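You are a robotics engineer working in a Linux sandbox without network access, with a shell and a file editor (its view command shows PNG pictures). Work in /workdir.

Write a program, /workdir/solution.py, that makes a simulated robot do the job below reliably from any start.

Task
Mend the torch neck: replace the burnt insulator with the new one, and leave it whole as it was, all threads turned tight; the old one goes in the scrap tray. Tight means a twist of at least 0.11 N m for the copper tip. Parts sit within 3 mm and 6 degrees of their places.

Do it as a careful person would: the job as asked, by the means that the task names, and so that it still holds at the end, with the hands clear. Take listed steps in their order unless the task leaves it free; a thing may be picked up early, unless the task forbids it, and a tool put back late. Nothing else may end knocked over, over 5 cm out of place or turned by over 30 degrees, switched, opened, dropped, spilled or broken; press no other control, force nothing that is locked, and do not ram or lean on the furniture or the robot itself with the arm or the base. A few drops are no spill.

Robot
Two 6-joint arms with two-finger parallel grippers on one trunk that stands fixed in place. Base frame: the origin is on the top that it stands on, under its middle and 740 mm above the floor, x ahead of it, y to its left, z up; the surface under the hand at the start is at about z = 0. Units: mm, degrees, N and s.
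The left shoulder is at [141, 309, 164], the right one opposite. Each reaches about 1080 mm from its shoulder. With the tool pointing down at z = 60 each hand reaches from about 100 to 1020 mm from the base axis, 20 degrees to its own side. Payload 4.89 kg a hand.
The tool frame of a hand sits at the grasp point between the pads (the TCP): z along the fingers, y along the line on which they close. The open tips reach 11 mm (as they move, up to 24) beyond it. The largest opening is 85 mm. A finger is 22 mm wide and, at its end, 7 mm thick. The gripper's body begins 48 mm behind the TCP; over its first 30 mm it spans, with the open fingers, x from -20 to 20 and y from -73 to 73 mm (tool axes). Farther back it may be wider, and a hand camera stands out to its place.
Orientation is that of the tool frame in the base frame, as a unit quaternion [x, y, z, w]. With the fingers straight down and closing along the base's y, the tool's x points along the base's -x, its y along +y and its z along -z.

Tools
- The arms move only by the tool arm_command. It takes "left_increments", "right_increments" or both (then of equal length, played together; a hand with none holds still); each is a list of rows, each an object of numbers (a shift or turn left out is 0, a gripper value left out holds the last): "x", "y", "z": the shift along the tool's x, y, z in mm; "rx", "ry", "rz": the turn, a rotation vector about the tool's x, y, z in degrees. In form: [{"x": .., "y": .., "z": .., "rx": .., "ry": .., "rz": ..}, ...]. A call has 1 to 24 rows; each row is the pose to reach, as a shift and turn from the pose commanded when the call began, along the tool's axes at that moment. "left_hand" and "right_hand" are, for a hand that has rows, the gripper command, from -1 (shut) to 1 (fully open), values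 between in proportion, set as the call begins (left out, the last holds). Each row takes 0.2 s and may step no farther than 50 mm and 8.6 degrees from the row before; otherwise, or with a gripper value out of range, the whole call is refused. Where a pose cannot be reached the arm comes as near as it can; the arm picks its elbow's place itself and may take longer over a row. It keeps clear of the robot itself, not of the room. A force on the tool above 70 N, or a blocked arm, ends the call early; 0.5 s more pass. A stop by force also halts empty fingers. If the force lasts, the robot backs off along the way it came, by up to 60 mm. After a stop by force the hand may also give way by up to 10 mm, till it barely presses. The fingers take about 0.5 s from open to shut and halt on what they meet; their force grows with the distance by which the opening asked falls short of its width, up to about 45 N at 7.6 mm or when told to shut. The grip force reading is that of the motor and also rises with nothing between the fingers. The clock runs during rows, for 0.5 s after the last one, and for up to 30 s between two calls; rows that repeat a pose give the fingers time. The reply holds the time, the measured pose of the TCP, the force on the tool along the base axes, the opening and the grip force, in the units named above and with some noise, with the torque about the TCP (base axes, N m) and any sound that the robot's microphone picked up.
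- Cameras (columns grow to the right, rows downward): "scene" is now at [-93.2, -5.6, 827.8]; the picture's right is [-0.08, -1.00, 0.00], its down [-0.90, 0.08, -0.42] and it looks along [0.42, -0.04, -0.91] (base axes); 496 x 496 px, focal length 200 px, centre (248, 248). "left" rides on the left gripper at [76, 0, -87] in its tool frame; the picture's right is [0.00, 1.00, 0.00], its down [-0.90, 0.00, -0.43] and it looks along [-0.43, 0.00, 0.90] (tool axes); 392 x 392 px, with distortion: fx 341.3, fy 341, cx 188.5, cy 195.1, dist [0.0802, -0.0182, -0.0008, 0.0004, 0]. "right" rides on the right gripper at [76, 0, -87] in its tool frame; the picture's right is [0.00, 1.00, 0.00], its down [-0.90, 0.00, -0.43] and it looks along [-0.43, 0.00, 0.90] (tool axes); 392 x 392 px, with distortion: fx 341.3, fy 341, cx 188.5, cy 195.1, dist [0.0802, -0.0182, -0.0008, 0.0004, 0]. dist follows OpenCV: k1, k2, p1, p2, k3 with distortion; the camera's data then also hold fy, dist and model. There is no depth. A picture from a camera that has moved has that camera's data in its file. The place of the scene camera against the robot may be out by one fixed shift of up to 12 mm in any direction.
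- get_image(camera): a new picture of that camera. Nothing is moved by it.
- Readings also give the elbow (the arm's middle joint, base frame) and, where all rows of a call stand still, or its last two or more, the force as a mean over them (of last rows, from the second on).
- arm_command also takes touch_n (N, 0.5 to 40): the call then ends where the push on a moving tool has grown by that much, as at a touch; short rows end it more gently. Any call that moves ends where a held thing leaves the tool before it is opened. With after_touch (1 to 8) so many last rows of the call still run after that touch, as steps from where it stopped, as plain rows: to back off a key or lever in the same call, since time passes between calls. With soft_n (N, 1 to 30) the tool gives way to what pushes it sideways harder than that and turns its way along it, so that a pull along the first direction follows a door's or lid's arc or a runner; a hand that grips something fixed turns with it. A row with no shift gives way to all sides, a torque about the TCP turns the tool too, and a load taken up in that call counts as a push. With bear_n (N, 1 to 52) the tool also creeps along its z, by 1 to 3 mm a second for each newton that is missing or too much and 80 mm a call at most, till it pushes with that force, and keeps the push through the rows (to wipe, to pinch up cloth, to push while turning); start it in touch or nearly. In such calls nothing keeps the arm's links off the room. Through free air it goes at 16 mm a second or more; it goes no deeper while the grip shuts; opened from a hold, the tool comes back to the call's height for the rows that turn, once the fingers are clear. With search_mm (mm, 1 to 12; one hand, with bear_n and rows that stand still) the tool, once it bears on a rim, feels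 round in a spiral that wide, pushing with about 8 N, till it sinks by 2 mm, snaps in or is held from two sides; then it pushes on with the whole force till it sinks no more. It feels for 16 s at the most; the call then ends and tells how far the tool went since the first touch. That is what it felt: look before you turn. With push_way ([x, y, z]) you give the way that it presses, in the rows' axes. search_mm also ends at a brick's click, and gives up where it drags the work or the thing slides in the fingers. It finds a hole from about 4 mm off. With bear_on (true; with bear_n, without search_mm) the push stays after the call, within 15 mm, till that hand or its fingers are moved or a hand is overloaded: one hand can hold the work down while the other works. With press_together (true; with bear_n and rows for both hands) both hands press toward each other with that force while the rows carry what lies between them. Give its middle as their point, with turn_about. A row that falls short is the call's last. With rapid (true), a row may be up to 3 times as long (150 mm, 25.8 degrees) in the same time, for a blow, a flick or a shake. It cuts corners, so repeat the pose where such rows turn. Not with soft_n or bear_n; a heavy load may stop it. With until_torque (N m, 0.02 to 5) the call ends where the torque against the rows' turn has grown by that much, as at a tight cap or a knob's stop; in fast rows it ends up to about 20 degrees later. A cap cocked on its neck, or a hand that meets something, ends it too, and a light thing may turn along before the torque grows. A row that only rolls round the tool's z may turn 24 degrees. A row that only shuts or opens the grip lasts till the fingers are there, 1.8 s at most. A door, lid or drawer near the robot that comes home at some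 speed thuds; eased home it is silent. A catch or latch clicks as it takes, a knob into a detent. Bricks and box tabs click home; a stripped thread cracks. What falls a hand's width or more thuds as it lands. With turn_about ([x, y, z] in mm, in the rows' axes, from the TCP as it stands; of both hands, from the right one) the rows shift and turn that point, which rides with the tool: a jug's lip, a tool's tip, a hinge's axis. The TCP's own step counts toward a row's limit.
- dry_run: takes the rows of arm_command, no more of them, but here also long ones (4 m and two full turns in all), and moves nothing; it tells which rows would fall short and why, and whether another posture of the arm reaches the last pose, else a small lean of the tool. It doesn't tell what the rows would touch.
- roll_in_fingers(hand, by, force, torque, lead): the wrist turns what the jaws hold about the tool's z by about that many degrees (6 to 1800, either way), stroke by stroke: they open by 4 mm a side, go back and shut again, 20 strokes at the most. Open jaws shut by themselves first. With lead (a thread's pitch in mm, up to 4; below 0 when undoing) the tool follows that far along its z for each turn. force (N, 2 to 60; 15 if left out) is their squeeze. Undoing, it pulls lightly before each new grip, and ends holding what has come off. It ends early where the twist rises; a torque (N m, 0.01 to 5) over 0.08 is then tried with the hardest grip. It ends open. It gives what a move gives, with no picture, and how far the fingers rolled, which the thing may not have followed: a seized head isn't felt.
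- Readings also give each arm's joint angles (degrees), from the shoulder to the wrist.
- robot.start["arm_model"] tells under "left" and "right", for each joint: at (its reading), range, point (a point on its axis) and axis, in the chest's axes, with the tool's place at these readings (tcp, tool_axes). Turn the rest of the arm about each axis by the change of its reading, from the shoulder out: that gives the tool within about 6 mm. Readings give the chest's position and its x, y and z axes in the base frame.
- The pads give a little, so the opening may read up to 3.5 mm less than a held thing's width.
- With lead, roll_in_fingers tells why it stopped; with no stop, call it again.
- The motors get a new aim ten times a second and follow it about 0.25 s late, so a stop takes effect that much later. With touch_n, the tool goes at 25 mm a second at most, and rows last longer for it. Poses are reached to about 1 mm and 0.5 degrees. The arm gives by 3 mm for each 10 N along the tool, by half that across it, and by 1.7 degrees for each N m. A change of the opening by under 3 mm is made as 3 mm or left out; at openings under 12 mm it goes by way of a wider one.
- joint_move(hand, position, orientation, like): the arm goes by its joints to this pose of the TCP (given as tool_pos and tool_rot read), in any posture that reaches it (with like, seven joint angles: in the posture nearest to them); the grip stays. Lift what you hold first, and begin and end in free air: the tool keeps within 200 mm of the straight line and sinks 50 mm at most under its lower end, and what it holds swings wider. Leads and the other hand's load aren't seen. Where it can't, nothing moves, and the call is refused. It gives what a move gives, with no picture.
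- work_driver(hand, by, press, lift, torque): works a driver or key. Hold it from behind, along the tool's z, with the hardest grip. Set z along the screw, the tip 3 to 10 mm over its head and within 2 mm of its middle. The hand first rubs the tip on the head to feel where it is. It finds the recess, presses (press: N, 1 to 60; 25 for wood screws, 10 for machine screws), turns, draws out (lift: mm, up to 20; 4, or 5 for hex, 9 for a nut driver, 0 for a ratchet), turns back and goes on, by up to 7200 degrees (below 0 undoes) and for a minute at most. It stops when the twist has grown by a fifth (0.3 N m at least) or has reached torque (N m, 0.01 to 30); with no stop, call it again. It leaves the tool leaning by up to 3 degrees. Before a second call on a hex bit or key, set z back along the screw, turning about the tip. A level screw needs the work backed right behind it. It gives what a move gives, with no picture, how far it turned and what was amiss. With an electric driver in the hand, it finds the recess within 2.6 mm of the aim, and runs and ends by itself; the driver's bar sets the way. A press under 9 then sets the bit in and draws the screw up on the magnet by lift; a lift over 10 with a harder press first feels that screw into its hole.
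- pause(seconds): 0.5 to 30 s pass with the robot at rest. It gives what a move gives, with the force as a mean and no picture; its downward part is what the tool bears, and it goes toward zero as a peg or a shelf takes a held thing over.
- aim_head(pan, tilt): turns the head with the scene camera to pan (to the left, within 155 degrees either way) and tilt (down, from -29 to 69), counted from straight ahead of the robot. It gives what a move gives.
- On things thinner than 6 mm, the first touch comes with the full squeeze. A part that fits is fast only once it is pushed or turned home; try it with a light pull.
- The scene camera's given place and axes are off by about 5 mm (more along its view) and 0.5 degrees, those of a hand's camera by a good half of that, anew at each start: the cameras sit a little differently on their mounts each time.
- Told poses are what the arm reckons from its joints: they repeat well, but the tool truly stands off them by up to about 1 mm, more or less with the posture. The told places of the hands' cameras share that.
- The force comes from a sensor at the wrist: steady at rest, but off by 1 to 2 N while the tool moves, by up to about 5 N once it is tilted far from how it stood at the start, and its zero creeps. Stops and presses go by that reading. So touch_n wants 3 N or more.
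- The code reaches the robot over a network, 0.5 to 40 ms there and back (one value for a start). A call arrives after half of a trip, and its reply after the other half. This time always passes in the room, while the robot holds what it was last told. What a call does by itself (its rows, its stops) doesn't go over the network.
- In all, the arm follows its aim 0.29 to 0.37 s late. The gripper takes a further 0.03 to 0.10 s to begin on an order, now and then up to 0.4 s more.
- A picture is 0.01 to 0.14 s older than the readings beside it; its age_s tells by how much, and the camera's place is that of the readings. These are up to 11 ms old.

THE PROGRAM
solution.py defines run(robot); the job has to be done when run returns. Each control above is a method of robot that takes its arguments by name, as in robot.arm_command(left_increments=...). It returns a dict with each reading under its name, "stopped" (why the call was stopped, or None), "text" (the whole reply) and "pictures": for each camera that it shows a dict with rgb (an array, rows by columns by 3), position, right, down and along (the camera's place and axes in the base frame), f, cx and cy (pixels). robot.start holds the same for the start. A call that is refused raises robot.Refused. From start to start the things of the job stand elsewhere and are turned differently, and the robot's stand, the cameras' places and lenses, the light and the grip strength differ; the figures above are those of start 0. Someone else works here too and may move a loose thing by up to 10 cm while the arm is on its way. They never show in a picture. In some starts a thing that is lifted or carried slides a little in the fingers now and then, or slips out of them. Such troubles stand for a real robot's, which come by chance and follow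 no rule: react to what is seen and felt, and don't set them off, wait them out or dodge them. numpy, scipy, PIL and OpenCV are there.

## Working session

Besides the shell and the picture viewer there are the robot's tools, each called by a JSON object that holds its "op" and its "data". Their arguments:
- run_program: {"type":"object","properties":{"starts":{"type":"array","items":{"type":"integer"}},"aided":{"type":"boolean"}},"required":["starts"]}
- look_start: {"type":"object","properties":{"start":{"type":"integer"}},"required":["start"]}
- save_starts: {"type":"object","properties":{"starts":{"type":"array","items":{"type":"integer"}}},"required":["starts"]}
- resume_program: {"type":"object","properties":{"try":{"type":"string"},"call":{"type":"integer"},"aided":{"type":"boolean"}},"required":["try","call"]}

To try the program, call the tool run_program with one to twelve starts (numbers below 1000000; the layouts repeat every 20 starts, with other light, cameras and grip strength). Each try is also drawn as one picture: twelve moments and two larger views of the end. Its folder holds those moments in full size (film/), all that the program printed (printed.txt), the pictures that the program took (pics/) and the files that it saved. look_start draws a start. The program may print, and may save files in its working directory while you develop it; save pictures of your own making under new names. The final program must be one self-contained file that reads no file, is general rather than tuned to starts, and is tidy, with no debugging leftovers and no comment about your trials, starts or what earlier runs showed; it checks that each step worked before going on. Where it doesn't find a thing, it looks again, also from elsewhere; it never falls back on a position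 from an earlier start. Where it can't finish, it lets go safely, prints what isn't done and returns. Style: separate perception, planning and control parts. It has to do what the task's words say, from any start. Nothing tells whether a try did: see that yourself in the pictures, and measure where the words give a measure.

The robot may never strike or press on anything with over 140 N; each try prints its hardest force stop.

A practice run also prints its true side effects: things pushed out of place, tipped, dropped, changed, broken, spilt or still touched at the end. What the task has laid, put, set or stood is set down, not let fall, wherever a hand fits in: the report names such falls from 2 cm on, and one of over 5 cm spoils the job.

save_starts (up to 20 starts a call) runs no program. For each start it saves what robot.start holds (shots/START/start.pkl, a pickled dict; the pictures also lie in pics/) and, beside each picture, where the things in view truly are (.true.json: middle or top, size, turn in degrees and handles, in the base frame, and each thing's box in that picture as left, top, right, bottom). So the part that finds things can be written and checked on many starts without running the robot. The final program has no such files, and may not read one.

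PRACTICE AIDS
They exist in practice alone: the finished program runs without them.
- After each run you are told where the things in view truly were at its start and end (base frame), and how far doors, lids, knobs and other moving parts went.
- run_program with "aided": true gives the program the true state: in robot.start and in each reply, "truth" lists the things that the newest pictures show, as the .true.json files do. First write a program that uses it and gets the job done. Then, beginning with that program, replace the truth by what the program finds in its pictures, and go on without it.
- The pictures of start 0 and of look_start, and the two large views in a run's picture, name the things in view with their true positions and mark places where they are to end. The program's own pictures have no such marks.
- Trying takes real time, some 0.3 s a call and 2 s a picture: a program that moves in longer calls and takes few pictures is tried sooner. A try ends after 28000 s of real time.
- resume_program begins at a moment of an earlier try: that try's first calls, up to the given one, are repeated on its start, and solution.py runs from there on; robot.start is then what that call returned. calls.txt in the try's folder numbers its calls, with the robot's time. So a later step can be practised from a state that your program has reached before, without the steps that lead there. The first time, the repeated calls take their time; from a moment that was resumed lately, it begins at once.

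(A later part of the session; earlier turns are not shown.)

```bash
cd /workdir && cat src/b_perception.py
```

```text
# =============================================================================
# Perception
# =============================================================================

# Colours as (log red/green, log blue/green), counted from the bench's wood.
TINTS = {
    'wood': ((0, 0), (0.03, -0.08), (0.06, -0.16)),
    'grey': ((-0.09, 0.15), (-0.15, 0.24), (-0.22, 0.36)),
    'pink': ((0.2, 0.25), (0.3, 0.27)),
    'copper': ((0.3, -0.05), (0.38, -0.18), (0.43, -0.33), (0.48, -0.5), (0.55, -0.1), (0.7, -0.35), (0.9, -0.25),
               (0.38, 0.04)),
    'red': ((0.6, 0.19), (0.75, 0.17), (0.9, 0.12), (1.1, 0.05)),
    'blue': ((-0.5, 0.7), (-0.65, 0.85)),
    'brass': ((0.1, -0.45), (0.12, -0.7)),
}


def ramp(values, low, high):
    return np.clip((values - low) / (high - low), 0, 1)


def disc(size):
    return cv2.getStructuringElement(cv2.MORPH_ELLIPSE, (size, size))


def closed(image, size):
    return cv2.morphologyEx(image, cv2.MORPH_CLOSE, disc(size))


class View:
    """An undistorted picture with its camera's pose and its colours."""

    def __init__(self, picture, mount_error=np.zeros(6)):
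        self.focus = np.array([picture['f'], picture.get('fy', picture['f'])], float)
        self.middle = np.array([picture['cx'], picture['cy']], float)
        self.told = (np.array(picture['position'], float),
                     np.array([picture[key] for key in ('right', 'down', 'along')], float))
        self.remount(mount_error)
        lens = np.array([[self.focus[0], 0, self.middle[0]], [0, self.focus[1], self.middle[1]], [0, 0, 1]])
        bend = np.array(picture.get('dist', np.zeros(5)), float)
        rgb = np.asarray(picture['rgb'], np.float32)
        self.valid = cv2.undistort(np.ones(rgb.shape[:2], np.float32), lens, bend) > 0.99
        red, green, blue = np.log(cv2.GaussianBlur(cv2.undistort(rgb, lens, bend), (0, 0), 0.7) + 8).transpose(2, 0, 1)
        levels = np.dstack([red - green, blue - green, green])
        wood = (abs(levels[..., 0] - 0.2) < 0.15) & (abs(levels[..., 1] + 0.35) < 0.14) & (green > 4)
        levels -= np.median(levels[wood], axis=0) if wood.mean() > 0.02 else np.float32([0.2, -0.33, 4.8])
        self.tint, self.light = levels[..., :2], np.ascontiguousarray(levels[..., 2])
        self.off_tint = {name: np.min([np.hypot(levels[..., 0] - u, levels[..., 1] - v) for u, v in tints], axis=0)
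                         for name, tints in TINTS.items()}

    def remount(self, error):
        """Correct the camera's pose by a shift and a turn in its own axes."""
        origin, axes = self.told
        self.origin = origin + error[:3] @ axes
        self.axes = Rotation.from_rotvec(error[3:], degrees=True).as_matrix() @ axes

    def project(self, points):
        seen = (np.asarray(points) - self.origin) @ self.axes.T
        return seen[..., :2] / np.maximum(seen[..., 2:], 10) * self.focus + self.middle

    def point_at(self, pixel, z):
        ray = np.append((np.asarray(pixel) - self.middle) / self.focus, 1) @ self.axes
        return self.origin + ray * (z - self.origin[2]) / ray[2]

    def mm_per_pixel(self, point):
        return (point - self.origin) @ self.axes[2] / self.focus[0]

    def sample(self, image, points):
        pixels = np.atleast_2d(self.project(points)).astype(np.float32)
        grid = pixels if pixels.ndim == 3 else pixels[None]
        return cv2.remap(image.astype(np.float32), grid, None, cv2.INTER_LINEAR).reshape(pixels.shape[:-1])

    def draw(self, shape, size=None, corner=(0, 0), zoom=1.0):
        """The shape's silhouette, in the whole picture or in a zoomed window of it."""
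        canvas = np.zeros(size or self.valid.shape, np.uint8)
        for piece in map(self.in_front, shape):
            if len(piece):
                pixels = (self.project(piece) - corner) * zoom
                cv2.fillConvexPoly(canvas, cv2.convexHull(np.int32(np.round(pixels * 16))), 1, shift=4)
        return canvas

    def in_front(self, piece):
        """The portion of a convex piece that is ahead of the lens."""
        depth = (piece - self.origin) @ self.axes[2] - 30
        if depth.min() > 0:
            return piece
        ahead, behind = piece[depth > 0], piece[depth <= 0]
        share = depth[depth > 0, None] / (depth[depth > 0, None] - depth[depth <= 0])
        cuts = ahead[:, None] + share[..., None] * (behind - ahead[:, None])
        return np.vstack([ahead, cuts.reshape(-1, 3)])

    def free_of(self, shape, margin=3):
        """The valid pixels that the shape does not cover."""
        return self.valid & (cv2.dilate(self.draw(shape), np.ones((2 * margin + 1,) * 2, np.uint8)) == 0)

    def likeness(self, colour):
        """From 0 to 1, how much each pixel looks like the colour."""
        if colour == 'white':
            like = np.float32(self.likeness('grey') * ramp(self.light, -1.5, -1.0))
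            return cv2.morphologyEx(like, cv2.MORPH_OPEN, disc(3))
        if colour == 'soot':
            plain = ramp(np.hypot(self.tint[..., 0] - 0.05, self.tint[..., 1] - 0.13), 0.4, 0.2)
            return plain * ramp(self.light, -0.1, -0.3) * ramp(4 * self.tint.sum(axis=2) - self.light, 0.65, 1.05)
        rival = np.min([off for name, off in self.off_tint.items() if name != colour], axis=0)
        like = ramp(self.off_tint[colour] / (self.off_tint[colour] + rival + 1e-6), 0.75, 0.25)
        if colour == 'copper':
            glint = closed(like, 13) * ramp(self.light, -0.1, 0.15)
            blue_lit = ramp(self.tint[..., 0], 0.0, 0.12) * ramp(self.tint[..., 1], -0.05, 0.1) \
                * ramp(self.light, -0.35, -0.55) * cv2.dilate(np.float32(self.likeness('blue')), disc(25))
            like = np.max([like, glint, blue_lit], axis=0)
        return like

    def blobs(self, colour, z, areas, ignore=(), thinnest=0.0):
        """Patches of the colour whose area on the level z is in range: (middle, outline) of each."""
        mask = np.uint8((self.likeness(colour) > 0.5) & self.free_of(ignore))
        size = max(2, int(thinnest / self.mm_per_pixel(self.point_at(self.middle, z))))
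        for contour in cv2.findContours(mask, cv2.RETR_LIST, cv2.CHAIN_APPROX_NONE)[0]:
            if cv2.contourArea(contour) < (4 * size) ** 2:
                cv2.drawContours(mask, [contour], -1, 1, -1)
        mask = cv2.morphologyEx(mask, cv2.MORPH_OPEN, np.ones((size, size), np.uint8))
        found = []
        for contour in cv2.findContours(mask, cv2.RETR_EXTERNAL, cv2.CHAIN_APPROX_NONE)[0]:
            if len(contour) < 8:
                continue
            outline = np.array([self.point_at(pixel, z) for pixel in cv2.convexHull(contour)[:, 0]])
            flat = cv2.moments(np.float32(outline[:, :2]))
            if areas[0] < flat['m00'] < areas[1] and (outline - self.origin).dot(self.axes[2]).min() > 0:
                found.append((np.array([flat['m10'] / flat['m00'], flat['m01'] / flat['m00'], z]), outline))
        return found


class Silhouettes:
    """Windows round a thing in one or more views, to fit its shape to its colour."""

    def __init__(self, views, colour, centre, radius, ignore=()):
        self.windows = []
        for view in views:
            half = radius / max(view.mm_per_pixel(centre), 0.1)
            corner, zoom = view.project(centre) - half, 100 / half
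            warp = np.array([[zoom, 0, -corner[0] * zoom], [0, zoom, -corner[1] * zoom]])
            like, valid = (cv2.warpAffine(np.float32(image), warp, (200, 200))
                           for image in (view.likeness(colour), view.free_of(ignore)))
            self.windows.append((view, corner, zoom, like, valid, (2 * like - 1) * valid))

    def gain(self, shape):
        return sum(float(weight[view.draw(shape, (200, 200), corner, zoom) > 0].sum())
                   for view, corner, zoom, _, _, weight in self.windows)

    def fit(self, shape_of, guess, steps, effort=40):
        """The values near the guess whose shape covers the colour best, and that shape's gain."""
        guess, steps = np.array(guess, float), np.array(steps, float)
        simplex = np.vstack([np.zeros(len(guess)), np.eye(len(guess))])
        best = minimize(lambda x: -self.gain(shape_of(guess + x * steps)), simplex[0], method='Nelder-Mead',
                        options=dict(initial_simplex=simplex, xatol=0.02, fatol=1, maxfev=effort * len(guess)))
        return guess + best.x * steps, -best.fun

    def match(self, shape):
        """The overlap of shape and colour, from 0 to 1, and the share of the shape that is in sight."""
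        both = either = visible = whole = 1e-6
        for view, corner, zoom, like, valid, _ in self.windows:
            drawn = view.draw(shape, (200, 200), corner, zoom)
            near = cv2.dilate(drawn, np.ones((25, 25), np.uint8)) * valid
            both += (drawn * (like > 0.5) * valid).sum()
            either += (np.maximum(drawn, like > 0.5) * near).sum()
            visible += (drawn * valid).sum()
            whole += drawn.sum()
        return (both / either if visible > 50 else 0.0), visible / whole


def hole_contrast(view, centres, radius):
    """How much darker it is just inside than just outside level circles, for an array of centres."""
    rim = circle(np.zeros(3), UP, 1.0, 36)
    band = max(0.5, 1.2 * view.mm_per_pixel(centres[0]))
    inside, outside = (centres[:, None] + rim * (radius + side * band) for side in (-1, 1))
    step = view.sample(view.light, outside) - view.sample(view.light, inside)
    seen = view.sample(view.valid, outside) * view.sample(view.valid, inside)
    return (np.tanh(step) * seen).mean(axis=1)


def find_hole(view, guess, radius, span):
    """The middle of the dark round hole within span of the guess, and its contrast."""
    best = np.array(guess, float)
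    for reach, step in ((span, 0.6), (0.8, 0.05)):
        offsets = np.arange(-reach, reach + step / 2, step)
        centres = best + box(offsets, offsets, (0,))
        contrast = hole_contrast(view, centres, radius)
        best = centres[contrast.argmax()]
    return best, float(contrast.max())


def find_mouth(view, guess, span):
    """The middle of the nozzle's mouth on the neck."""
    mouth, contrast = find_hole(view, at(guess, NOZZLE.seat + NOZZLE.length), NOZZLE.bore, span)
    return mouth if contrast > 0.3 else None


def mouth_height(view, neck):
    """The z of the nozzle's mouth on the neck's axis, or None."""
    centres = np.array([at(neck, z) for z in NOZZLE.seat + NOZZLE.length + np.arange(-6, 20, 0.25)])
    contrast = hole_contrast(view, centres, NOZZLE.bore)
    return centres[contrast.argmax(), 2] if contrast.max() > 0.2 else None


def calibrate(views, mouths):
    """The camera's error on its mount and the neck's axis, from the mouth seen all round."""
    pixels = [view.project(mouth) for view, mouth in zip(views, mouths)]

    def misfit(values):
        for view in views:
            view.remount(values[:6])
        off = [view.project(at(values[6:], mouths[0][2])) - pixel for view, pixel in zip(views, pixels)]
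        return np.concatenate([np.ravel(off) / 0.3, values[:3] / 2.0, values[3:6] / 0.3])

    best = least_squares(misfit, np.r_[np.zeros(6), np.mean(mouths, axis=0)[:2]]).x
    worst = np.abs(misfit(best)[:-6]).max() * 0.3
    return (best[:6], best[6:]) if worst < 2.0 else None


def bare_share(view, points):
    """The share of the points at which the view shows bare wood."""
    return float(view.sample((view.likeness('wood') > 0.5) & view.valid & (view.light > -0.7), points).mean())


def colour_share(view, colour, points):
    """The share of the points in sight at which the view shows the colour."""
    seen = view.sample(view.valid, points)
    return float(view.sample(view.likeness(colour), points) @ seen / max(1, seen.sum()))


def find_stand(view):
    """The rough middle of the blue plate that has bench all round it."""
    plates = [(bare_share(view, circle(at(middle, 0), UP, 95)), tuple(middle))
              for middle, _ in view.blobs('blue', PLATE_TOP, (3500, 16000))]
    bare, middle = max(plates, default=(0, None))
    return np.array(middle[:2]) if bare > 0.45 else None


def find_stand_turn(views, neck):
    """The direction in which the torch's tube leaves the stand."""
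    blue = Silhouettes(views, 'blue', at(neck, 20), 110)
    turn = max(range(0, 180, 10), key=lambda angle: blue.gain(placed(STAND, (*neck, angle))))
    turn = blue.fit(lambda x: placed(STAND, (*neck, x[0])), [turn], [4])[0][0]
    black = Silhouettes(views, 'soot', at(neck, 20), 220)
    return max((turn, turn - 180), key=lambda angle: black.gain(placed(TUBE_END, (*neck, angle))))


def find_block(views, shape, colour, z, areas, least_match, near=None):
    """The spot (x, y, turn) of an oblong thing on the bench, by its colour and outline."""
    radius = 1.5 * np.linalg.norm(np.vstack(shape), axis=1).max()
    best, best_match = None, least_match
    for view in views:
        for middle, _ in view.blobs(colour, z, areas):
            if near is not None and apart(middle, near[0]) > near[1]:
                continue
            seen = Silhouettes(views, colour, middle, radius)
            rough = [seen.fit(lambda x: placed(shape, x), (*middle[:2], turn), (radius / 8, radius / 8, 15), 25)
                     for turn in range(0, 360, 45)]
            spot = seen.fit(lambda x: placed(shape, x), max(rough, key=lambda r: r[1])[0], (5, 5, 3))[0]
            match, visible = seen.match(placed(shape, spot))
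            if match > best_match and visible > 0.1:
                best, best_match = spot, match
    return best


def find_rack(views):
    """The spot of the rack: three dark holes in a row, in wood."""
    best, best_depth = None, 0.0
    for view in views:
        hollow = cv2.GaussianBlur(view.light, (0, 0), 4.0) - cv2.GaussianBlur(view.light, (0, 0), 1.0)
        peaks = (hollow == cv2.dilate(hollow, np.ones((7, 7), np.uint8))) & (hollow > 0.25) & view.valid
        holes = [(view.point_at((u, v), RACK_TOP), hollow[v, u]) for v, u in np.argwhere(peaks)]
        holes = [hole for hole in holes if bare_share(view, circle(hole[0], UP, 9, 12)) > 0.7]
        for (a, depth_a), (b, depth_b) in combinations(holes, 2):
            if abs(apart(a, b) - 2 * RACK_PITCH) < 4:
                for c, depth_c in holes:
                    depth = min(depth_a, depth_b, depth_c)
                    if apart(c, (a + b) / 2) < 2.5 and depth > best_depth:
                        best, best_depth = np.append(((a + b + c) / 3)[:2], bearing(b - a)), depth
    return best


def find_by_bore(view, lie, span):
    """The standing part within span of the given lie, by the dark bore in its upper end; or None."""
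    part = lie.part
    if not (part.bore and lie.upright):
        return None
    top, contrast = find_hole(view, lie.top, part.bore, span)
    rim = view.sample(view.likeness(part.colour), circle(top, UP, (part.bore + part.top_radius) / 2))
    return Lie.standing(part, top - UP * part.length) if contrast > 0.25 and rim.mean() > 0.75 else None


def fit_standing(seen, part, foot):
    shift = seen.fit(lambda x: Lie.standing(part, foot + at(x, 0)).shape(), (0, 0), (3, 3))[0]
    return Lie.standing(part, foot + at(shift, 0))


def fit_lying(seen, part, centre, free_height):
    """The best fit of the part on its side; with two views its height and slope are fitted too."""
    def lie(x):
        slope = np.radians(x[4]) if len(x) > 3 else 0.0
        return Lie(part, centre + at(x, x[3] if len(x) > 3 else 0),
                   heading(x[2]) * np.cos(slope) + UP * np.sin(slope))

    rough = [seen.fit(lambda x: lie(x).shape(), (0, 0, angle), (3, 3, 15), 20)
             for angle in range(0, 180 if part.two_way else 360, 45)]
    best = max(rough, key=lambda r: r[1])[0]
    if free_height:
        return lie(seen.fit(lambda x: lie(x).shape(), (*best, 0, 0), (1.5, 1.5, 5, 4, 5), 60)[0])
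    return lie(seen.fit(lambda x: lie(x).shape(), best, (1, 1, 4))[0])


def find_part(views, part, ignore, floor_at, near=None):
    """How a loose part stands or lies in the views, or None. near is (place, distance)."""
    areas = (0.3 * part.width * min(part.length, 30), 4 * part.width * part.length)
    best, best_match, tried = None, 0.62, []
    for view in views:
        for middle, _ in view.blobs(part.colour, part.width / 2, areas, ignore, 0.4 * part.width):
            pixel = view.project(middle)
            stands = view.point_at(pixel, part.length / 2)
            floor = floor_at(stands)
            foot = at(view.point_at(pixel, floor + part.length / 2), floor)
            lies = view.point_at(pixel, floor_at(middle) + part.width / 2)
            if any(apart(lies, other) < 8 for other in tried):
                continue
            if near is not None and min(apart(lies, near[0]), apart(foot, near[0])) > near[1]:
                continue
            tried.append(lies)
            seen = Silhouettes(views, part.colour, lies, 0.6 * part.length + part.width + 8, ignore)
            standing = fit_standing(seen, part, foot)
            certain = find_by_bore(view, standing, 8)
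            if certain:
                return certain
            for lie in standing, fit_lying(seen, part, lies, len(views) > 1):
                match, visible = seen.match(lie.shape())
                if part.two_way and lie.upright:
                    match -= 0.1
                if match > best_match and visible > 0.4:
                    best, best_match = lie, match
    return best


def find_again(view, lie, ignore):
    """The part where the view shows it now, if that is about where and how it was; else None."""
    def shifted(x):
        return Lie(lie.part, lie.centre + at(x, 0), lie.axis)

    found = find_by_bore(view, lie, 5)
    if found:
        return found
    seen = Silhouettes([view], lie.part.colour, lie.centre, 0.6 * lie.part.length + lie.part.width + 8, ignore)
    found = shifted(seen.fit(lambda x: shifted(x).shape(), (0, 0), (1.5, 1.5))[0])
    return found if seen.match(found.shape())[0] > 0.6 else None


def find_on_neck(view, part, neck, ignore):
    """The part as it sits on the neck's axis, at whatever height, or None.

    The side of a ring may take on the bench's tint, so its upper face alone will do.
    """
    if part.seat + part.length < POST_TOP:
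        ignore = ignore + [rod(at(neck, part.seat + part.length), at(neck, POST_TOP), 5)]
    lies = [Lie.standing(part, at(neck, part.seat + rise)) for rise in np.arange(0, 40, 0.5)]
    options = [(lie, lie.shape()) for lie in lies]
    if part.two_way:
        options += [(lie, [circle(lie.top, UP, part.top_radius)]) for lie in lies]
    seen = Silhouettes([view], part.colour, lies[20].centre, part.length / 2 + 35, ignore)
    lie, shape = max(options, key=lambda option: seen.gain(option[1]))
    return lie if seen.match(shape)[0] > 0.5 else None
```

```bash
cd /workdir && cat src/z_trace.py src/x_drop.py src/x_resume.py; cat tr.sh where.py mkres.py show.py ev.py; ls runs/042_start13
```

```text
# ---- practice harness (not part of the final program)
import pickle as _pk, time as _tm, traceback as _tb
np.set_printoptions(precision=1, suppress=True)
_run = run
_T = []; _LOG = []; _S = dict(depth=0, robot=None, hand=None, truth={})
def _fmt(x):
    if isinstance(x, Lie): return '<%s %s %s>' % (x.part.name.split()[-1] if x.part is not BURNT else 'burnt', x.centre, 'up' if x.upright else 'lying %.0f slope %.0f' % (bearing(x.axis), np.degrees(np.arcsin(x.axis[2]))))
    if isinstance(x, Pose): return '<%s y%.0f t%.0f>' % (x.place, x.yaw, x.tilt)
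    if isinstance(x, Grasp): return 'G%s w%.0f g%.0f' % (_fmt(x.pose), x.width, x.gap)
    if isinstance(x, Part): return x.name
    if isinstance(x, (float, np.floating)): return '%.2f' % x
    if isinstance(x, np.ndarray): return str(x)
    if isinstance(x, (bool, np.bool_, int, type(None))): return str(x)
    if isinstance(x, str): return x[:90]
    if isinstance(x, tuple) and len(x) < 3: return '(' + ','.join(map(_fmt, x)) + ')'
    return '.'
def _note(s): _T.append('%6.1f %s%s' % (_S['hand'].reading['time'] if _S['hand'] else 0, ' ' * _S['depth'], s))
def _wrap(f, name, after=None, enter=True):
    def g(*a, **k):
        args = ','.join(x for x in map(_fmt, a) if x != '.')
        if enter and name != 'search': _note('%s(%s)' % (name, args))
        _S['depth'] += 1; t = _tm.process_time()
        try: r = f(*a, **k)
        finally: _S['depth'] -= 1
        t = _tm.process_time() - t
        if name == 'find_by_bore' and _S['depth'] and _S.get('in'): return r
        if name != 'search' and (r is not None or not enter and name not in ('find_on_neck', 'find_by_bore')): _note('%s%s -> %s %s%s' % (name, '' if enter else '(%s)' % args, _fmt(r), after(r, *a) if after else '', ' cpu %.1f' % t if t > 1 and not enter else ''))
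        return r
    return g
def _state(r, h, *a): return 'at %s F %s Tz %.2f gap %.1f gf %.0f' % (h.place, h.read('force'), h.read('wrist_torque')[2], h.gap, h.read('gripper_force'))
def _err(r, *a):
    t = r is not None and _S['truth'].get(r.part.name)
    return 'err %s tilt %s yaw %s' % (r.centre - t['centre'], t['tilt'], t['yaw']) if t else ''
for _n in 'bring take unscrew lift_off stand_up sight search set_down park put_in_rack put_in_tray slide_on screw_in run_down push_on scrap_in_tray hands_clear tighten retrieve_with_left'.split():
    if hasattr(Mender, _n): setattr(Mender, _n, _wrap(getattr(Mender, _n), _n))
for _n in 'feel_down feel_for_hole holds_fast resists_tug grip'.split(): setattr(Hand, _n, _wrap(getattr(Hand, _n), _n, _state, False))
for _n in 'free_placing roomy_placing'.split(): setattr(Planner, _n, _wrap(getattr(Planner, _n), _n, None, False))
for _n in 'find_part find_again find_on_neck find_by_bore'.split(): globals()[_n] = _wrap(globals()[_n], _n, _err, False)
for _n in 'find_block find_rack calibrate mouth_height find_stand find_stand_turn'.split(): globals()[_n] = _wrap(globals()[_n], _n, None, False)
_binit = Bench.__init__
def _bi(b): _binit(b); _S['bench'] = b
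Bench.__init__ = _bi
_look = Hand.look
def _lk(h):
    v = _look(h); b = _S.get('bench'); _LOG[-1].update(bench=b and dict(neck=b.neck, stand=b.stand, tray=b.tray, rack=b.rack, leaflet=b.leaflet, lies={p.name: (l.centre, l.axis) for p, l in b.lies.items()})); _LOG[-1].update(pos=h.place, rot=h.rotation.as_quat(), gap=h.gap, err=h.mount_error, time=h.reading['time']); _note('look #%d %s' % (len(_LOG) - 1, _fmt(h.pose))); return v
Hand.look = _lk
_play = Hand.play
def _pl(h, poses, gap=None, **o):
    _S['hand'] = h
    _hook(h, poses, gap, o)
    try: return _play(h, poses, gap, **o)
    except Trouble as t: _note('TROUBLE %s' % t); raise
    finally:
        ex = [l for l in h.reading['text'].split('\n') if not l.startswith(('left', 'right', 'chest', 'head', 'time', 'truth')) and ('changed by as much' not in l or not _S.setdefault('told', []) and not _S['told'].append(_T.append(l)))]
        if ex or 'until_torque' in o or (h.load and h.load.part is TIP and len(poses) in (5, 6) and gap in (None, 0) and poses[0].yaw != poses[-1].yaw): _note('!! %s %s Tz %.2f' % (' | '.join(ex)[:200], _fmt(h.pose), h.read('wrist_torque')[2]))
Hand.play = _pl
def _hook(h, poses, gap, o): pass
class _Robot:
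    def __init__(s, r): s._r = r
    def __getattr__(s, n): return getattr(s._r, n)
    def get_image(s, camera):
        g = s._r.get_image(camera=camera); T = {t['name']: t for t in g.get('truth', [])}; _S['truth'] = T
        _LOG.append(dict(tag=camera, pic=g['pictures'][camera], truth=T)); return g
def run(robot):
    t0 = _tm.time(); _S['robot'] = robot
    try: _main(_Robot(robot))
    except Exception: _T.append(_tb.format_exc()); print("CRASH", _tb.format_exc()[-160:])
    finally:
        open('trace.txt', 'w').write('\n'.join(_T) + '\n'); _pk.dump(_LOG, open('log.pkl', 'wb'))
        print('real %.0f sim %.0f' % (_tm.time() - t0, _S['hand'].reading['time'] if _S['hand'] else 0))
_main = _run
import random as _rd
_D = dict(phase=None, left=None, rng=None, P=0.5)
_bring = Mender.bring
def _br(self, part, deliver):
    if _D['rng'] is None: _D['rng'] = _rd.Random(int(np.asarray(_S['robot'].start['pictures']['scene']['rgb']).sum()))
    r = _D['rng']; p, d = r.random(), r.uniform(15, 230)
    _D['left'] = d + (40 if deliver.__name__ in ('park', 'put_in_rack', 'put_in_tray') and False else 0) if p < _D['P'] else None
    return _bring(self, part, deliver)
Mender.bring = _br
def _hook(h, poses, gap, o):
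    if not h.load or o or gap is not None or _D['left'] is None: return
    last = h.pose
    for k, p in enumerate(poses):
        _D['left'] -= np.linalg.norm(p.place - last.place); last = p
        if _D['left'] < 0: break
    else: return
    _D['left'] = None; load = h.load; h.load = None
    if k: _play(h, poses[:k])
    _play(h, poses[k:k + 3], h.load_width + 6)
    _note('DROP %s at %s' % (load.part.name, _fmt(poses[k]))); h.load = load
    _D.setdefault('n', []).append(load.part.name.split()[-1 if load.part in (TIP, NOZZLE, DIFFUSER) else 0]); raise Slipped('DROP')
_print = print
def print(*a):
    s = ' '.join(map(str, a))
    if s.startswith('real'): s += ' drops ' + ','.join(_D.get('n', []))
    if 'DROP' not in s and not s.startswith('Not done'): _print(s[:150]); _note('PRINT ' + s[:150])
def _main(robot):
    st = _pk.load(open('/workdir/resume.pkl', 'rb'))
    s = st[min(st, key=lambda t: abs(t - robot.start['time']))]
    P = {p.name: p for p in (FRESH, DIFFUSER, BURNT, NOZZLE, TIP)}
    m = Mender(robot); b = m.bench; _S['hand'] = m.right
    for k in ('neck', 'stand', 'tray', 'rack', 'leaflet'): setattr(b, k, s['bench'][k])
    b.lies = {P[n]: Lie(P[n], c, a) for n, (c, a) in s['bench']['lies'].items()}
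    m.right.mount_error = s['err']; b.survey = [View(p, s['err']) for p in s['survey']]
    m.lost_at = s['lost_at']
    if m.right.gap > 4 and m.right.read('gripper_force') > 20: m.note_slip(NOZZLE)
    for name, step in m.steps()[s['step']:s['step'] + s['count']]:
        try: step(); print('done', name)
        except Trouble as t: print('FAILED', name, t); break
    m.hands_clear()
#!/bin/sh
# tr.sh RUN nlines [skip]: tail of a trace, short
grep -v "search -> \|  *search(\|find_on_neck.*None" runs/$1/trace.txt | sed 's/(right hand)//; s/; the commanded pose.*one//; s/  */ /g; s/copper //; s/ insulator//' | tail -$2 | head -${3:-$2} | cut -c1-165
from dbg import *
import sys,re
for run,name in zip(sys.argv[1::2],sys.argv[2::2]):
    l=load(run); tr=open(f'runs/{run}/trace.txt').read()
    k=max(tr.rfind('DROP'),tr.rfind('left the tool')); first=int(re.search(r'look #(\d+)',tr[k:]).group(1))
    print(run,name,re.search(r'<.*?>',tr[k:]).group(0),'looks',first,'to',len(l)-1); last=None
    for i in range(first,len(l)):
        t=[t for n,t in l[i]['truth'].items() if name in n]
        if t:
            s=(t[0]['centre'],t[0]['tilt'])
            print(' #%d'%i,s if s!=last else '',end=''); last=s
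    print()
"""mkres.py RUN:time[:count] ... -> resume.pkl; prints the call numbers"""
import sys,re,pickle,numpy as np
out={}
for a in sys.argv[1:]:
    run,t,*c=a.split(':'); t=float(t); l=pickle.load(open(f'runs/{run}/log.pkl','rb'))
    calls=[x.split() for x in open(f'runs/{run}/calls.txt')]; calls=[x for x in calls if x and x[0].isdigit()]
    call=[x for x in calls if float(x[1])>=t-0.05 and x[3]=='arm_command'][0]
    e=[e for e in l if e.get('time',0)>float(call[1])-0.1][0]
    step=sum(1 for x in open(f'runs/{run}/trace.txt') if re.match(r' *[\d.]+ bring\(',x) and float(x.split()[0])<=t)
    out[float(call[1])]=dict(bench=e['bench'],err=l[5]['err'],survey=[x['pic'] for x in l[5:8]],lost_at=e['pos'],step=step,count=int(c[0]) if c else 1)
    print(run,'call',call[0],'step',step,list(e['bench']['lies']))
pickle.dump(out,open('resume.pkl','wb'))
from dbg import *
import sys
ims=[];lab=[]
for a in sys.argv[1:]:
    run,idx,name,*col=a.split(':'); l=load(run)
    for i in map(int,idx.split(',')):
        v=mk(l[i]); t=[t for n,t in l[i]['truth'].items() if name in n]
        for im in [v.rgb.copy()]+[grey(v.likeness(c)*(0.4+0.6*v.valid)) for c in col]:
            if t: cv2.circle(im,tuple(map(int,v.project(np.array(t[0]['centre'])))),int(40/v.mm_per_pixel(np.array(t[0]['centre']))),(0,255,0),1)
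            ims.append(im); lab.append('%s #%d'%(run[-2:],i))
sheet(ims,'my/a.png',min(4,len(ims)),1,lab)
"""offline find_part evaluation on logged looks"""
from dbg import *
import sys,re,os,collections
PARTS={p.name:p for p in (FRESH,DIFFUSER,BURNT,NOZZLE,TIP)}
def bench_of(e):
    b=Bench(); d=e['bench']
    for k in ('neck','stand','tray','rack','leaflet'): setattr(b,k,d[k])
    b.lies={PARTS[n]:Lie(PARTS[n],c,a) for n,(c,a) in d['lies'].items()}
    return b
calls.txt
film
film.png
log.pkl
pics
printed.txt
solution.py
trace.txt
```

```bash
cd /workdir && for r in 24 11 13 10; do echo == $r; grep -n "DROP\|TROUBLE\|PRINT\|!! .*[a-z][a-z][a-z] " runs/042_start$r/trace.txt | sed 's/  */ /g' | cut -c1-260 | head -14; done
```

```text
== 24
22: 48.3 !! heard: pop <[305.7 45.8 142. ] y0 t0> Tz 0.00
27: 53.3 DROP copper nozzle at <[303.1 -5. 178.6] y0 t0>
48: 100.3 !! stopped in row 5 (right hand): the force on the tool changed by as much as was asked; the commanded pose now lies on the row's line, as far along as the tool got <[299.6 -77.5 46.9] y90 t-30> Tz 0.00
168: 338.4 DROP copper tip at <[367.5 80. 81. ] y180 t0>
194: 450.4 !! stopped in row 6 (right hand): the torque grew by the amount asked; the commanded pose is now the measured one <[305.1 45.5 133.8] y132 t0> Tz -0.02
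217: 483.2 DROP copper nozzle at <[303.3 25.1 200. ] y75 t0>
218: 486.1 !! heard: thud, thud <[305.3 45.8 245. ] y75 t0> Tz 0.00
236: 540.0 TROUBLE the right arm was held up: it fell short
237: 540.0 PRINT Trying again, since the right arm was held up: it fell short.
240: 546.7 TROUBLE the right arm was held up: it fell short
241: 546.7 PRINT Trying again, since the right arm was held up: it fell short.
244: 552.6 TROUBLE the right arm was held up: it fell short
245: 552.6 PRINT Stopped at pushing the nozzle on: the right arm was held up: it fell short.
== 11
22: 46.6 !! heard: pop <[154.4 94.4 197.1] y0 t0> Tz -0.01
28: 58.3 !! stopped in row 3 (right hand): the force on the tool changed by as much as was asked; the commanded pose now lies on the row's line, as far along as the tool got <[254.5 160.2 56. ] y0 t0> Tz 0.01
79: 194.3 DROP burnt insulator at <[161.8 6.5 69.6] y180 t0>
126: 286.0 !! the right tool went since the first touch: [0.3, -0.8, 0.1] | stopped in row 2 (right hand): it sank and bears again, or is held from two sides; the commanded pose is now the measured one <[154. 93.9 100.3] y30 t0> Tz 0.02
146: 319.8 !! the right tool went since the first touch: [-1.2, -0.2, 0.0] | stopped in row 2 (right hand): it sank and bears again, or is held from two sides; the commanded pose is now the measured one <[153.8 94.6 116. ] y15 t0> Tz -0.01
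164: 341.4 DROP copper tip at <[152.6 135.4 153. ] y15 t0>
190: 448.2 !! stopped in row 6 (right hand): the torque grew by the amount asked; the commanded pose is now the measured one <[155.3 94.2 134.3] y150 t0> Tz 0.01
213: 477.0 DROP copper nozzle at <[258.8 154.4 92. ] y90 t0>
218: 495.9 TROUBLE the right arm was held up: it fell short
219: 495.9 PRINT Trying again, since the right arm was held up: it fell short.
221: 498.0 TROUBLE the right arm was held up: it fell short
222: 498.0 PRINT Trying again, since the right arm was held up: it fell short.
224: 500.2 TROUBLE the right arm was held up: it fell short
225: 500.2 PRINT Stopped at pushing the nozzle on: the right arm was held up: it fell short.
== 13
51: 54.1 !! heard: pop <[305.4 144.3 142. ] y180 t0> Tz -0.01
52: 56.0 DROP copper nozzle at <[305.4 144.3 178.9] y180 t0>
75: 112.5 !! stopped in row 6 (right hand): the force on the tool changed by as much as was asked; the commanded pose now lies on the row's line, as far along as the tool got <[209.1 115.6 40.7] y0 t0> Tz -0.01
98: 190.4 PRINT Trying again, since the right arm was held up: stopped in row 2 (right hand): the force on the tool passed its limit at 75 N (the readings are from af
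100: 194.1 !! stops so far: 1, the hardest at 75 N <[ 330. -105. 320.] y199 t0> Tz 0.02
102: 199.6 !! stops so far: 1, the hardest at 75 N <[ 304.8 -252. 400. ] y32 t0> Tz 0.03
103: 201.9 !! stops so far: 1, the hardest at 75 N <[ 300. -280. 400.] y0 t0> Tz 0.00
105: 208.0 !! stops so far: 1, the hardest at 75 N <[395.5 250. 380. ] y0 t0> Tz 0.02
106: 209.1 !! stops so far: 1, the hardest at 75 N <[395.5 250. 380. ] y0 t0> Tz 0.02
109: 212.2 !! stops so far: 1, the hardest at 75 N <[395.5 -20. 380. ] y0 t0> Tz 0.02
112: 216.2 !! stops so far: 1, the hardest at 75 N <[605.5 250. 380. ] y0 t0> Tz 0.00
115: 219.8 !! stops so far: 1, the hardest at 75 N <[395.5 520. 380. ] y0 t0> Tz 0.00
118: 224.1 !! stops so far: 1, the hardest at 75 N <[265.5 170. 380. ] y90 t0> Tz 0.00
121: 228.5 !! stops so far: 1, the hardest at 75 N <[605.5 -20. 380. ] y0 t0> Tz 0.00
== 10
51: 58.6 !! heard: pop <[305.1 44.2 142. ] y180 t0> Tz 0.00
57: 68.8 !! stopped in row 5 (right hand): the force on the tool changed by as much as was asked; the commanded pose now lies on the row's line, as far along as the tool got <[210.1 69.9 44.5] y120 t0> Tz 0.01
130: 251.5 !! the right tool went since the first touch: [0.0, 1.0, 0.0] | stopped in row 2 (right hand): it sank and bears again, or is held from two sides; the commanded pose is now the measured one <[305. 45.6 100.5] y180 t0> Tz 0.01
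149: 273.8 DROP gas diffuser at <[289.6 -4.2 128. ] y165 t0>
185: 341.7 DROP copper tip at <[368.1 77.7 93. ] y120 t0>
216: 417.7 TROUBLE the right arm was held up: it fell short
217: 417.7 PRINT Trying again, since the right arm was held up: it fell short.
219: 418.7 TROUBLE the right arm was held up: stopped in row 3 (right hand): the force on the tool passed its limit at 71 N (the readings are from after the stop); the commanded pose is now the measured one
220: 418.7 !! stops so far: 1, the hardest at 71 N | stopped in row 3 (right hand): the force on the tool passed its limit at 71 N (the readings are from after the stop); the commanded pose is now the measured one <[407.5 15.8 26.9] y-46 t0> Tz 0.05
221: 418.7 PRINT Trying again, since the right arm was held up: stopped in row 3 (right hand): the force on the tool passed its limit at 71 N (the readings are from af
223: 420.0 !! stops so far: 1, the hardest at 71 N | stopped in row 3 (right hand): the held thing left the tool; the commanded pose is now the measured one <[407.3 14.9 135.2] y-46 t0> Tz 0.00
224: 421.6 !! stops so far: 1, the hardest at 71 N <[407.3 14.9 135.2] y-46 t0> Tz -0.01
226: 426.0 !! stops so far: 1, the hardest at 71 N <[ 300. -280. 400.] y0 t0> Tz 0.01
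228: 445.9 !! stops so far: 1, the hardest at 71 N <[374.3 5.2 540. ] y-98 t29> Tz -0.07
```

```bash
cd /workdir && sed -n 213,226p runs/042_start11/trace.txt | cut -c1-200; awk '$2>=476 && $2<=505' runs/042_start11/calls.txt | cut -c1-200; echo; sed -n 217,246p runs/042_start24/trace.txt | cut -c1-160;  awk '$2>=525' runs/042_start24/calls.txt | cut -c1-200
```

```text
 477.0   DROP copper nozzle at <[258.8 154.4  92. ] y90 t0>
 479.9  hands_clear()
 479.9   free_placing([254.9 159.7 136.8],0.00) -> G<[255.  160.1  89.9] y90 t0> w34 g54 
 479.9   set_down(G<[255.  160.1  89.9] y90 t0> w34 g54)
 489.2    feel_down(39.88) -> False at [255.1 160.7  40. ] F [ 0.5  0.  -0.5] Tz 0.02 gap 34.0 gf 0
 495.9   TROUBLE the right arm was held up: it fell short
 495.9  PRINT Trying again, since the right arm was held up: it fell short.
 495.9  hands_clear()
 498.0   TROUBLE the right arm was held up: it fell short
 498.0  PRINT Trying again, since the right arm was held up: it fell short.
 498.0  hands_clear()
 500.2   TROUBLE the right arm was held up: it fell short
 500.2 PRINT Stopped at pushing the nozzle on: the right arm was held up: it fell short.
 500.2 hands_clear()
330 477.0 s arm_command
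331 479.9 s arm_command
332 480.0 s dry_run
333 480.1 s dry_run
334 481.0 s arm_command
335 481.9 s arm_command
336 483.4 s arm_command
337 484.6 s arm_command
338 485.7 s arm_command
339 489.2 s arm_command
340 490.3 s arm_command
341 491.9 s arm_command
342 491.9 s dry_run
343 495.9 s arm_command
344 495.9 s dry_run
345 498.0 s arm_command
346 498.0 s dry_run
347 500.2 s arm_command
348 500.2 s dry_run
349 502.3 s arm_command

 483.2   DROP copper nozzle at <[303.3  25.1 200. ] y75 t0>
 486.1  !! heard: thud, thud <[305.3  45.8 245. ] y75 t0> Tz 0.00
 486.1  hands_clear()
 486.1   free_placing([305.5  45.5 244.9],0.00) -> G<[299.9 -65.   89.9] y60 t0> w34 g54 
 486.1   set_down(G<[299.9 -65.   89.9] y60 t0> w34 g54)
 497.5    feel_down(39.88) -> False at [300.2 -65.4  40.1] F [ 1.5  0.6 -0.8] Tz 0.02 gap 33.7 gf 0
 503.2  sight(copper nozzle)
 507.7   look #32 <[300.3 -65.5 116. ] y60 t0>
 507.7   find_part(copper nozzle,([300.3 -65.5  35. ],130)) -> None 
 511.9   look #33 <[300.3 -65.5 250. ] y0 t0>
 511.9   find_part(copper nozzle) -> None 
 515.8   look #34 <[300.3 -65.5 250. ] y180 t0>
 515.8   find_part(copper nozzle) -> None 
 523.6   look #35 <[185.3 -20.  380. ] y0 t0>
 523.6   find_part(copper nozzle) -> None 
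 526.8   look #36 <[395.3 -20.  380. ] y0 t0>
 526.8   find_part(copper nozzle) -> None 
 534.1   look #37 <[345.3 -20.  380. ] y180 t0>
 534.1   find_part(copper nozzle) -> None 
 540.0   TROUBLE the right arm was held up: it fell short
 540.0  PRINT Trying again, since the right arm was held up: it fell short.
 540.0  hands_clear()
 543.7  retrieve_with_left(copper nozzle)
 546.7   TROUBLE the right arm was held up: it fell short
 546.7  PRINT Trying again, since the right arm was held up: it fell short.
 546.7  hands_clear()
 549.7  retrieve_with_left(copper nozzle)
 552.6   TROUBLE the right arm was held up: it fell short
 552.6 PRINT Stopped at pushing the nozzle on: the right arm was held up: it fell short.
 552.6 hands_clear()
380 526.8 s arm_command
381 526.8 s get_image
382 526.9 s dry_run
383 532.4 s arm_command
384 534.1 s arm_command
385 534.2 s get_image
386 534.5 s dry_run
387 540.0 s arm_command
388 540.0 s dry_run
389 543.7 s arm_command
390 543.8 s dry_run
391 546.7 s arm_command
392 546.8 s dry_run
393 549.7 s arm_command
394 549.8 s dry_run
395 552.6 s arm_command
396 552.7 s dry_run
397 555.6 s arm_command
```

```bash
cd /workdir && sed -n 76,100p runs/042_start13/trace.txt | cut -c1-200; echo; sed -n 185,232p runs/042_start10/trace.txt | cut -c1-200; cat runs/042_start10/printed.txt | head -30 | cut -c1-250
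```

```text
 112.5    feel_down(-5.58) -> True at [209.8 115.7  40.7] F [0.5 0.1 1.5] Tz -0.01 gap 28.1 gf 47
 115.0   look #14 <[209.1 115.6 116. ] y0 t0>
 115.0    find_by_bore(<nozzle [209.6 115.7  35. ] up>,5) -> <nozzle [209.2 115.8  35. ] up> err [ 0.2 -0.2  0. ] tilt 0 yaw -90.0
 115.0   find_again(<nozzle [209.6 115.7  35. ] up>) -> <nozzle [209.2 115.8  35. ] up> err [ 0.2 -0.2  0. ] tilt 0 yaw -90.0
 115.0  park -> True 
 115.0 bring(copper tip)
 115.0  unscrew(<tip [305.5 144.7 121. ] up>)
 117.7   take(<tip [305.5 144.7 121. ] up>,G<[305.5 144.7 134. ] y-96 t0> w15 g25)
 123.7    feel_down(134.00,5) -> False at [305.8 145.  133.9] F [ 0.2 -0.5  0.2] Tz 0.01 gap 25.2 gf 0
 126.8    grip(<tip [305.5 144.7 121. ] up>,15) -> True at [305.  144.1 134.1] F [-0.4  0.3  0.2] Tz 0.01 gap 14.8 gf 47
 126.8   take -> True 
 131.5   holds_fast() -> True at [304.  144.6 135.1] F [-0.4  0.4 -0.2] Tz 0.01 gap 14.8 gf 46
 140.8   holds_fast() -> True at [303.9 144.3 135.8] F [-3.4  0.8  0. ] Tz 0.02 gap 14.8 gf 47
 150.0   holds_fast() -> True at [304.  144.4 137. ] F [-2.7  0.2 -0.7] Tz 0.02 gap 14.8 gf 47
 159.2   holds_fast() -> True at [303.8 144.3 138.2] F [-2.8  0.2  0.2] Tz -0.01 gap 14.8 gf 47
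 168.3   holds_fast() -> True at [304.1 144.6 138.7] F [-3.6  1.2  0.4] Tz -0.02 gap 14.8 gf 47
 177.6   holds_fast() -> True at [304.1 144.8 140.5] F [ 0.2  0.3 -0.3] Tz 0.03 gap 14.8 gf 47
 187.4   holds_fast() -> False at [305.3 144.  148.9] F [ 0.1 -0.4 -0.7] Tz -0.01 gap 14.8 gf 47
 188.2  unscrew -> True 
 188.2  park(copper tip)
 188.2   free_placing([305.5 144.7]) -> G<[314.4  25.   33.1] y180 t0> w15 g35 
 188.2   set_down(G<[314.4  25.   33.1] y180 t0> w15 g35)
 190.4  PRINT Trying again, since the right arm was held up: stopped in row 2 (right hand): the force on the tool passed its limit at 75 N (the readings are from af
 190.4  hands_clear()
 194.1   !! stops so far: 1, the hardest at 75 N <[ 330. -105.  320.] y199 t0> Tz 0.02

 341.7   DROP copper tip at <[368.1  77.7  93. ] y120 t0>
 344.6  hands_clear()
 344.6   free_placing([368.   78.  138.2],0.00) -> G<[405.  100.   60.8] y120 t0> w21 g41 
 344.6   set_down(G<[405.  100.   60.8] y120 t0> w21 g41)
 354.8    feel_down(10.78) -> True at [405.9 100.3  24.2] F [ 0.2 -0.3  1.3] Tz 0.03 gap 21.2 gf 0
 361.4  sight(copper tip)
 366.5   look #27 <[405.9 100.3  86. ] y120 t0>
 366.5   find_part(copper tip,([405.9 100.3  20. ],130)) -> None 
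 371.9   look #28 <[405.9 100.3 250. ] y0 t0>
 371.9   find_part(copper tip) -> None 
 375.9   look #29 <[405.9 100.3 250. ] y180 t0>
 375.9   find_part(copper tip) -> <tip [395.9 -72.2  11.5] lying 128 slope 0> err [-10.1 -82.2   4.5] tilt 90 yaw -51.0
 379.6   look #30 <[395.9 -72.2 161.5] y180 t0>
 383.5   look #31 <[395.9 -72.2 161.5] y15 t0>
 383.5   find_part(copper tip,([395.9 -72.2  11.5],130)) -> <tip [402.2   6.    3.8] lying -135 slope 34> err [-3.8 -4.  -3.2] tilt 90 yaw -51.0
 387.4   look #32 <[402.2   6.   88.8] y15 t0>
 391.1   look #33 <[402.2   6.  153.8] y135 t0>
 391.1   find_part(copper tip,([402.2   6.    3.8],130)) -> <tip [404.5   6.    0.2] lying -146 slope 36> err [-1.5 -4.  -6.8] tilt 90 yaw -51.0
 391.1  sight -> <tip [404.5   6.    0.2] lying -146 slope 36> 
 391.1  stand_up(<tip [404.5   6.    0.2] lying -146 slope 36>)
 391.1   take(<tip [404.5   6.    0.2] lying -146 slope 36>,G<[398.5  15.   18.8] y124 t30> w40 g60)
 397.2    feel_down(18.83,5) -> True at [399.7  16.5  39.8] F [ 3.2  2.5 -1.6] Tz 0.00 gap 60.0 gf 0
 399.1   take -> False 
 399.1  sight(copper tip)
 404.2   look #34 <[404.5   6.   85.2] y75 t0>
 407.5   look #35 <[404.5   6.   85.2] y-30 t0>
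 407.5   find_part(copper tip,([404.5   6.    0.2],130)) -> <tip [403.2   6.8   1.8] lying -137 slope 36> err [-2.8 -3.2 -5.2] tilt 90 yaw -51.0
 407.5  sight -> <tip [403.2   6.8   1.8] lying -137 slope 36> 
 407.5  stand_up(<tip [403.2   6.8   1.8] lying -137 slope 36>)
 407.5   take(<tip [403.2   6.8   1.8] lying -137 slope 36>,G<[403.2   6.8  18.9] y-47 t0> w40 g60)
 413.6    feel_down(18.90,5) -> False at [403.9   7.4  19.3] F [-0.1  0.3  0.5] Tz 0.02 gap 60.0 gf 0
 417.7     TROUBLE the right arm was held up: it fell short
 417.7  PRINT Trying again, since the right arm was held up: it fell short.
 417.7  hands_clear()
 418.7   TROUBLE the right arm was held up: stopped in row 3 (right hand): the force on the tool passed its limit at 71 N (the readings are from after the stop); the commanded pose is now the measured
 418.7   !! stops so far: 1, the hardest at 71 N | stopped in row 3 (right hand): the force on the tool passed its limit at 71 N (the readings are from after the stop); the commanded pose is now the m
 418.7  PRINT Trying again, since the right arm was held up: stopped in row 3 (right hand): the force on the tool passed its limit at 71 N (the readings are from af
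 418.7  hands_clear()
 420.0   !! stops so far: 1, the hardest at 71 N | stopped in row 3 (right hand): the held thing left the tool; the commanded pose is now the measured one <[407.3  14.9 135.2] y-46 t0> Tz 0.00
 421.6   !! stops so far: 1, the hardest at 71 N <[407.3  14.9 135.2] y-46 t0> Tz -0.01
 421.6  retrieve_with_left(copper tip)
 426.0   !! stops so far: 1, the hardest at 71 N <[ 300. -280.  400.] y0 t0> Tz 0.01
 426.0   sight(copper tip)
 445.9    !! stops so far: 1, the hardest at 71 N <[374.3   5.2 540. ] y-98 t29> Tz -0.07
 450.8    !! stops so far: 1, the hardest at 71 N <[392.2 -34.2  75.4] y-105 t30> Tz -0.05
 450.8    look #36 <[392.2 -34.2  75.4] y-105 t30>
 456.6    !! stops so far: 1, the hardest at 71 N <[338.2 -30.7 131.7] y30 t-30> Tz -0.03
 457.8    !! stops so far: 1, the hardest at 71 N <[338.2 -30.7 131.7] y30 t-30> Tz -0.04
Trying again, since the right arm was held up: it fell short.
Trying again, since the right arm was held up: stopped in row 3 (right hand): the force on the tool passed its limit at 71 N (the readings are from af
The left hand gives up, since the copper tip could not be picked up.
Trying again, since the copper tip slipped.
Stopped at screwing the tip in tight: the copper tip was not found within reach.
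real 1349 sim 909 drops diffuser,tip
```

View /workdir/runs/042_start11/film.png

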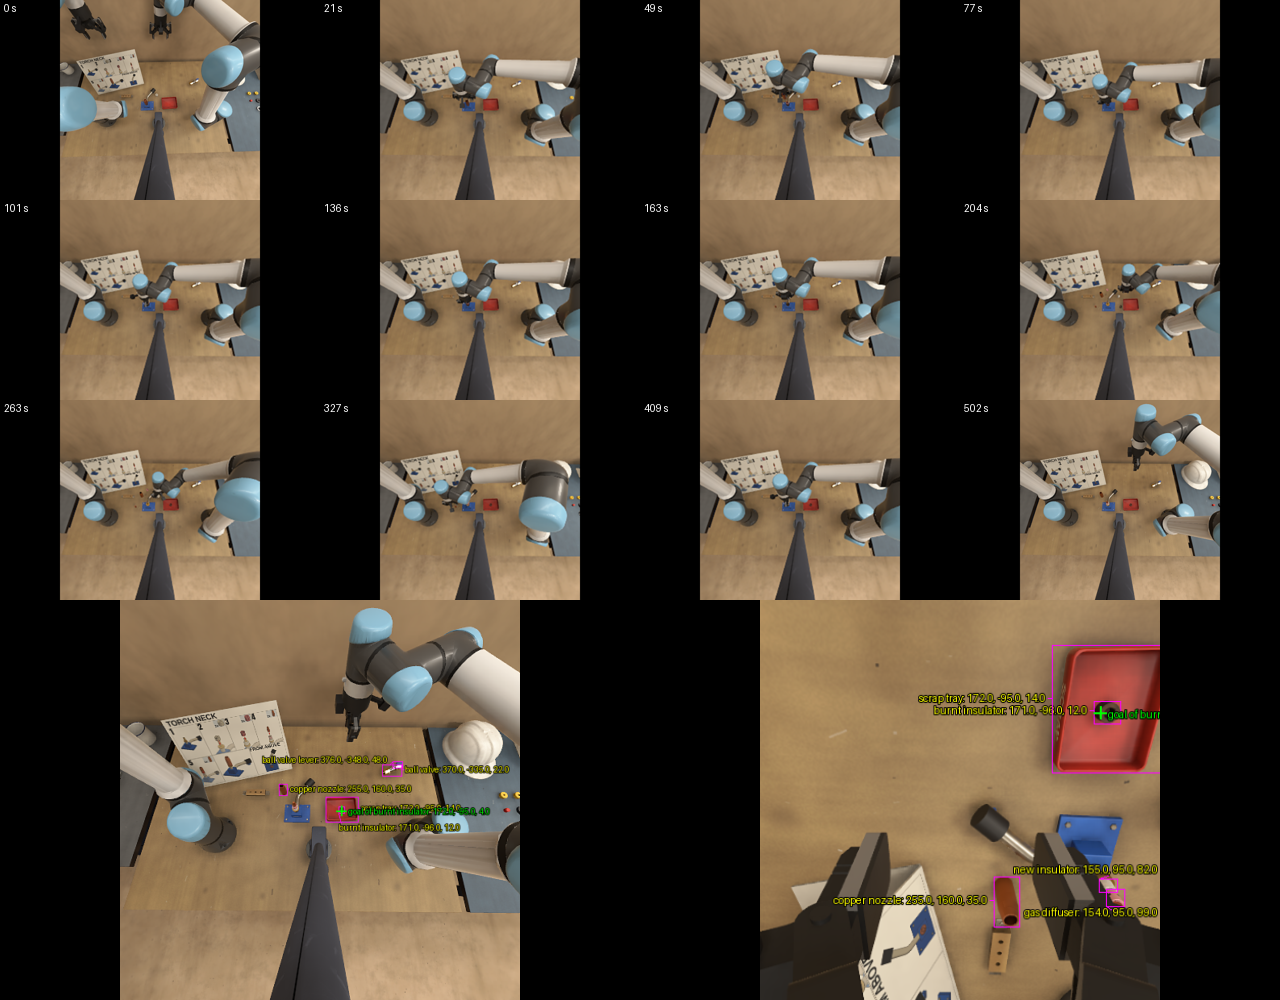

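```bash
cd /workdir && cat src/x_cmd.py src/x_dry.py build.sh; sed -n 1,12p runs/042_start11/printed.txt | cut -c1-300; ls runs/042_start11/film
```

```text
def _m(robot):
    h=Hand(robot,'right'); _S['hand']=h
    def cmd(tag,rows,**k):
        r=robot.arm_command(right_increments=rows,**k); h.reading=r
        print(tag,h.place,h.read('force'),'|'.join(l for l in r['text'].split('\n') if not l.startswith(('left','right_','chest','head','truth')))[:200])
    cmd('still',[{}]*3)
    for k in range(2):
        cmd('pull touch',[{'z':-4},{'z':-8},{'z':-8}],touch_n=5); cmd('still',[{}]*3)
    cmd('pull 12',[{'z':-12}]); cmd('still',[{}]*3); cmd('back 12',[{'z':12}]); cmd('still',[{}]*3)
    cmd('open',[{}]*2,right_hand=0); cmd('up',[{'z':-45*k} for k in range(1,6)])
    cmd('far',[{'x':45*k} for k in range(1,25)]); cmd('still',[{}]*3); cmd('back',[{'x':-45*k} for k in range(1,4)])
_main=_m
def _m(robot):
    h=Hand(robot,'right'); h.move(Pose(np.array([255.,45,300])),Pose(np.array([255.,45,300]),180),settle=2)
    print(h.read('joint angles'))
    for yaw in (20,-10,-60,-98):
      for st in (60,20):
        rows=h.rows(h.steps([Pose(np.array([255.,45,300]),yaw),Pose(np.array([255.,45,200]),yaw)],400,st,st))
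        try: print(yaw,st,len(rows),robot.dry_run(right_increments=rows)['text'][:260])
        except Exception as e: print(yaw,st,'refused',e)
_main=_m
#!/bin/sh
# build.sh [harness files]
cd /workdir; cat src/a_*.py src/b_*.py src/c_*.py src/d_*.py src/e_*.py > sol.py; cat sol.py "$@" > solution.py; python3 -c "import solution" && wc -l sol.py
Trying again, since the right arm was held up: it fell short.
Trying again, since the right arm was held up: it fell short.
Stopped at pushing the nozzle on: the right arm was held up: it fell short.
The hand could not be raised: the right arm was held up: it fell short.
real 772 sim 502 drops burnt,tip,nozzle
00_0s.png
01_21s.png
02_49s.png
03_77s.png
04_101s.png
05_136s.png
06_163s.png
07_204s.png
08_263s.png
09_327s.png
10_409s.png
11_502s.png
```

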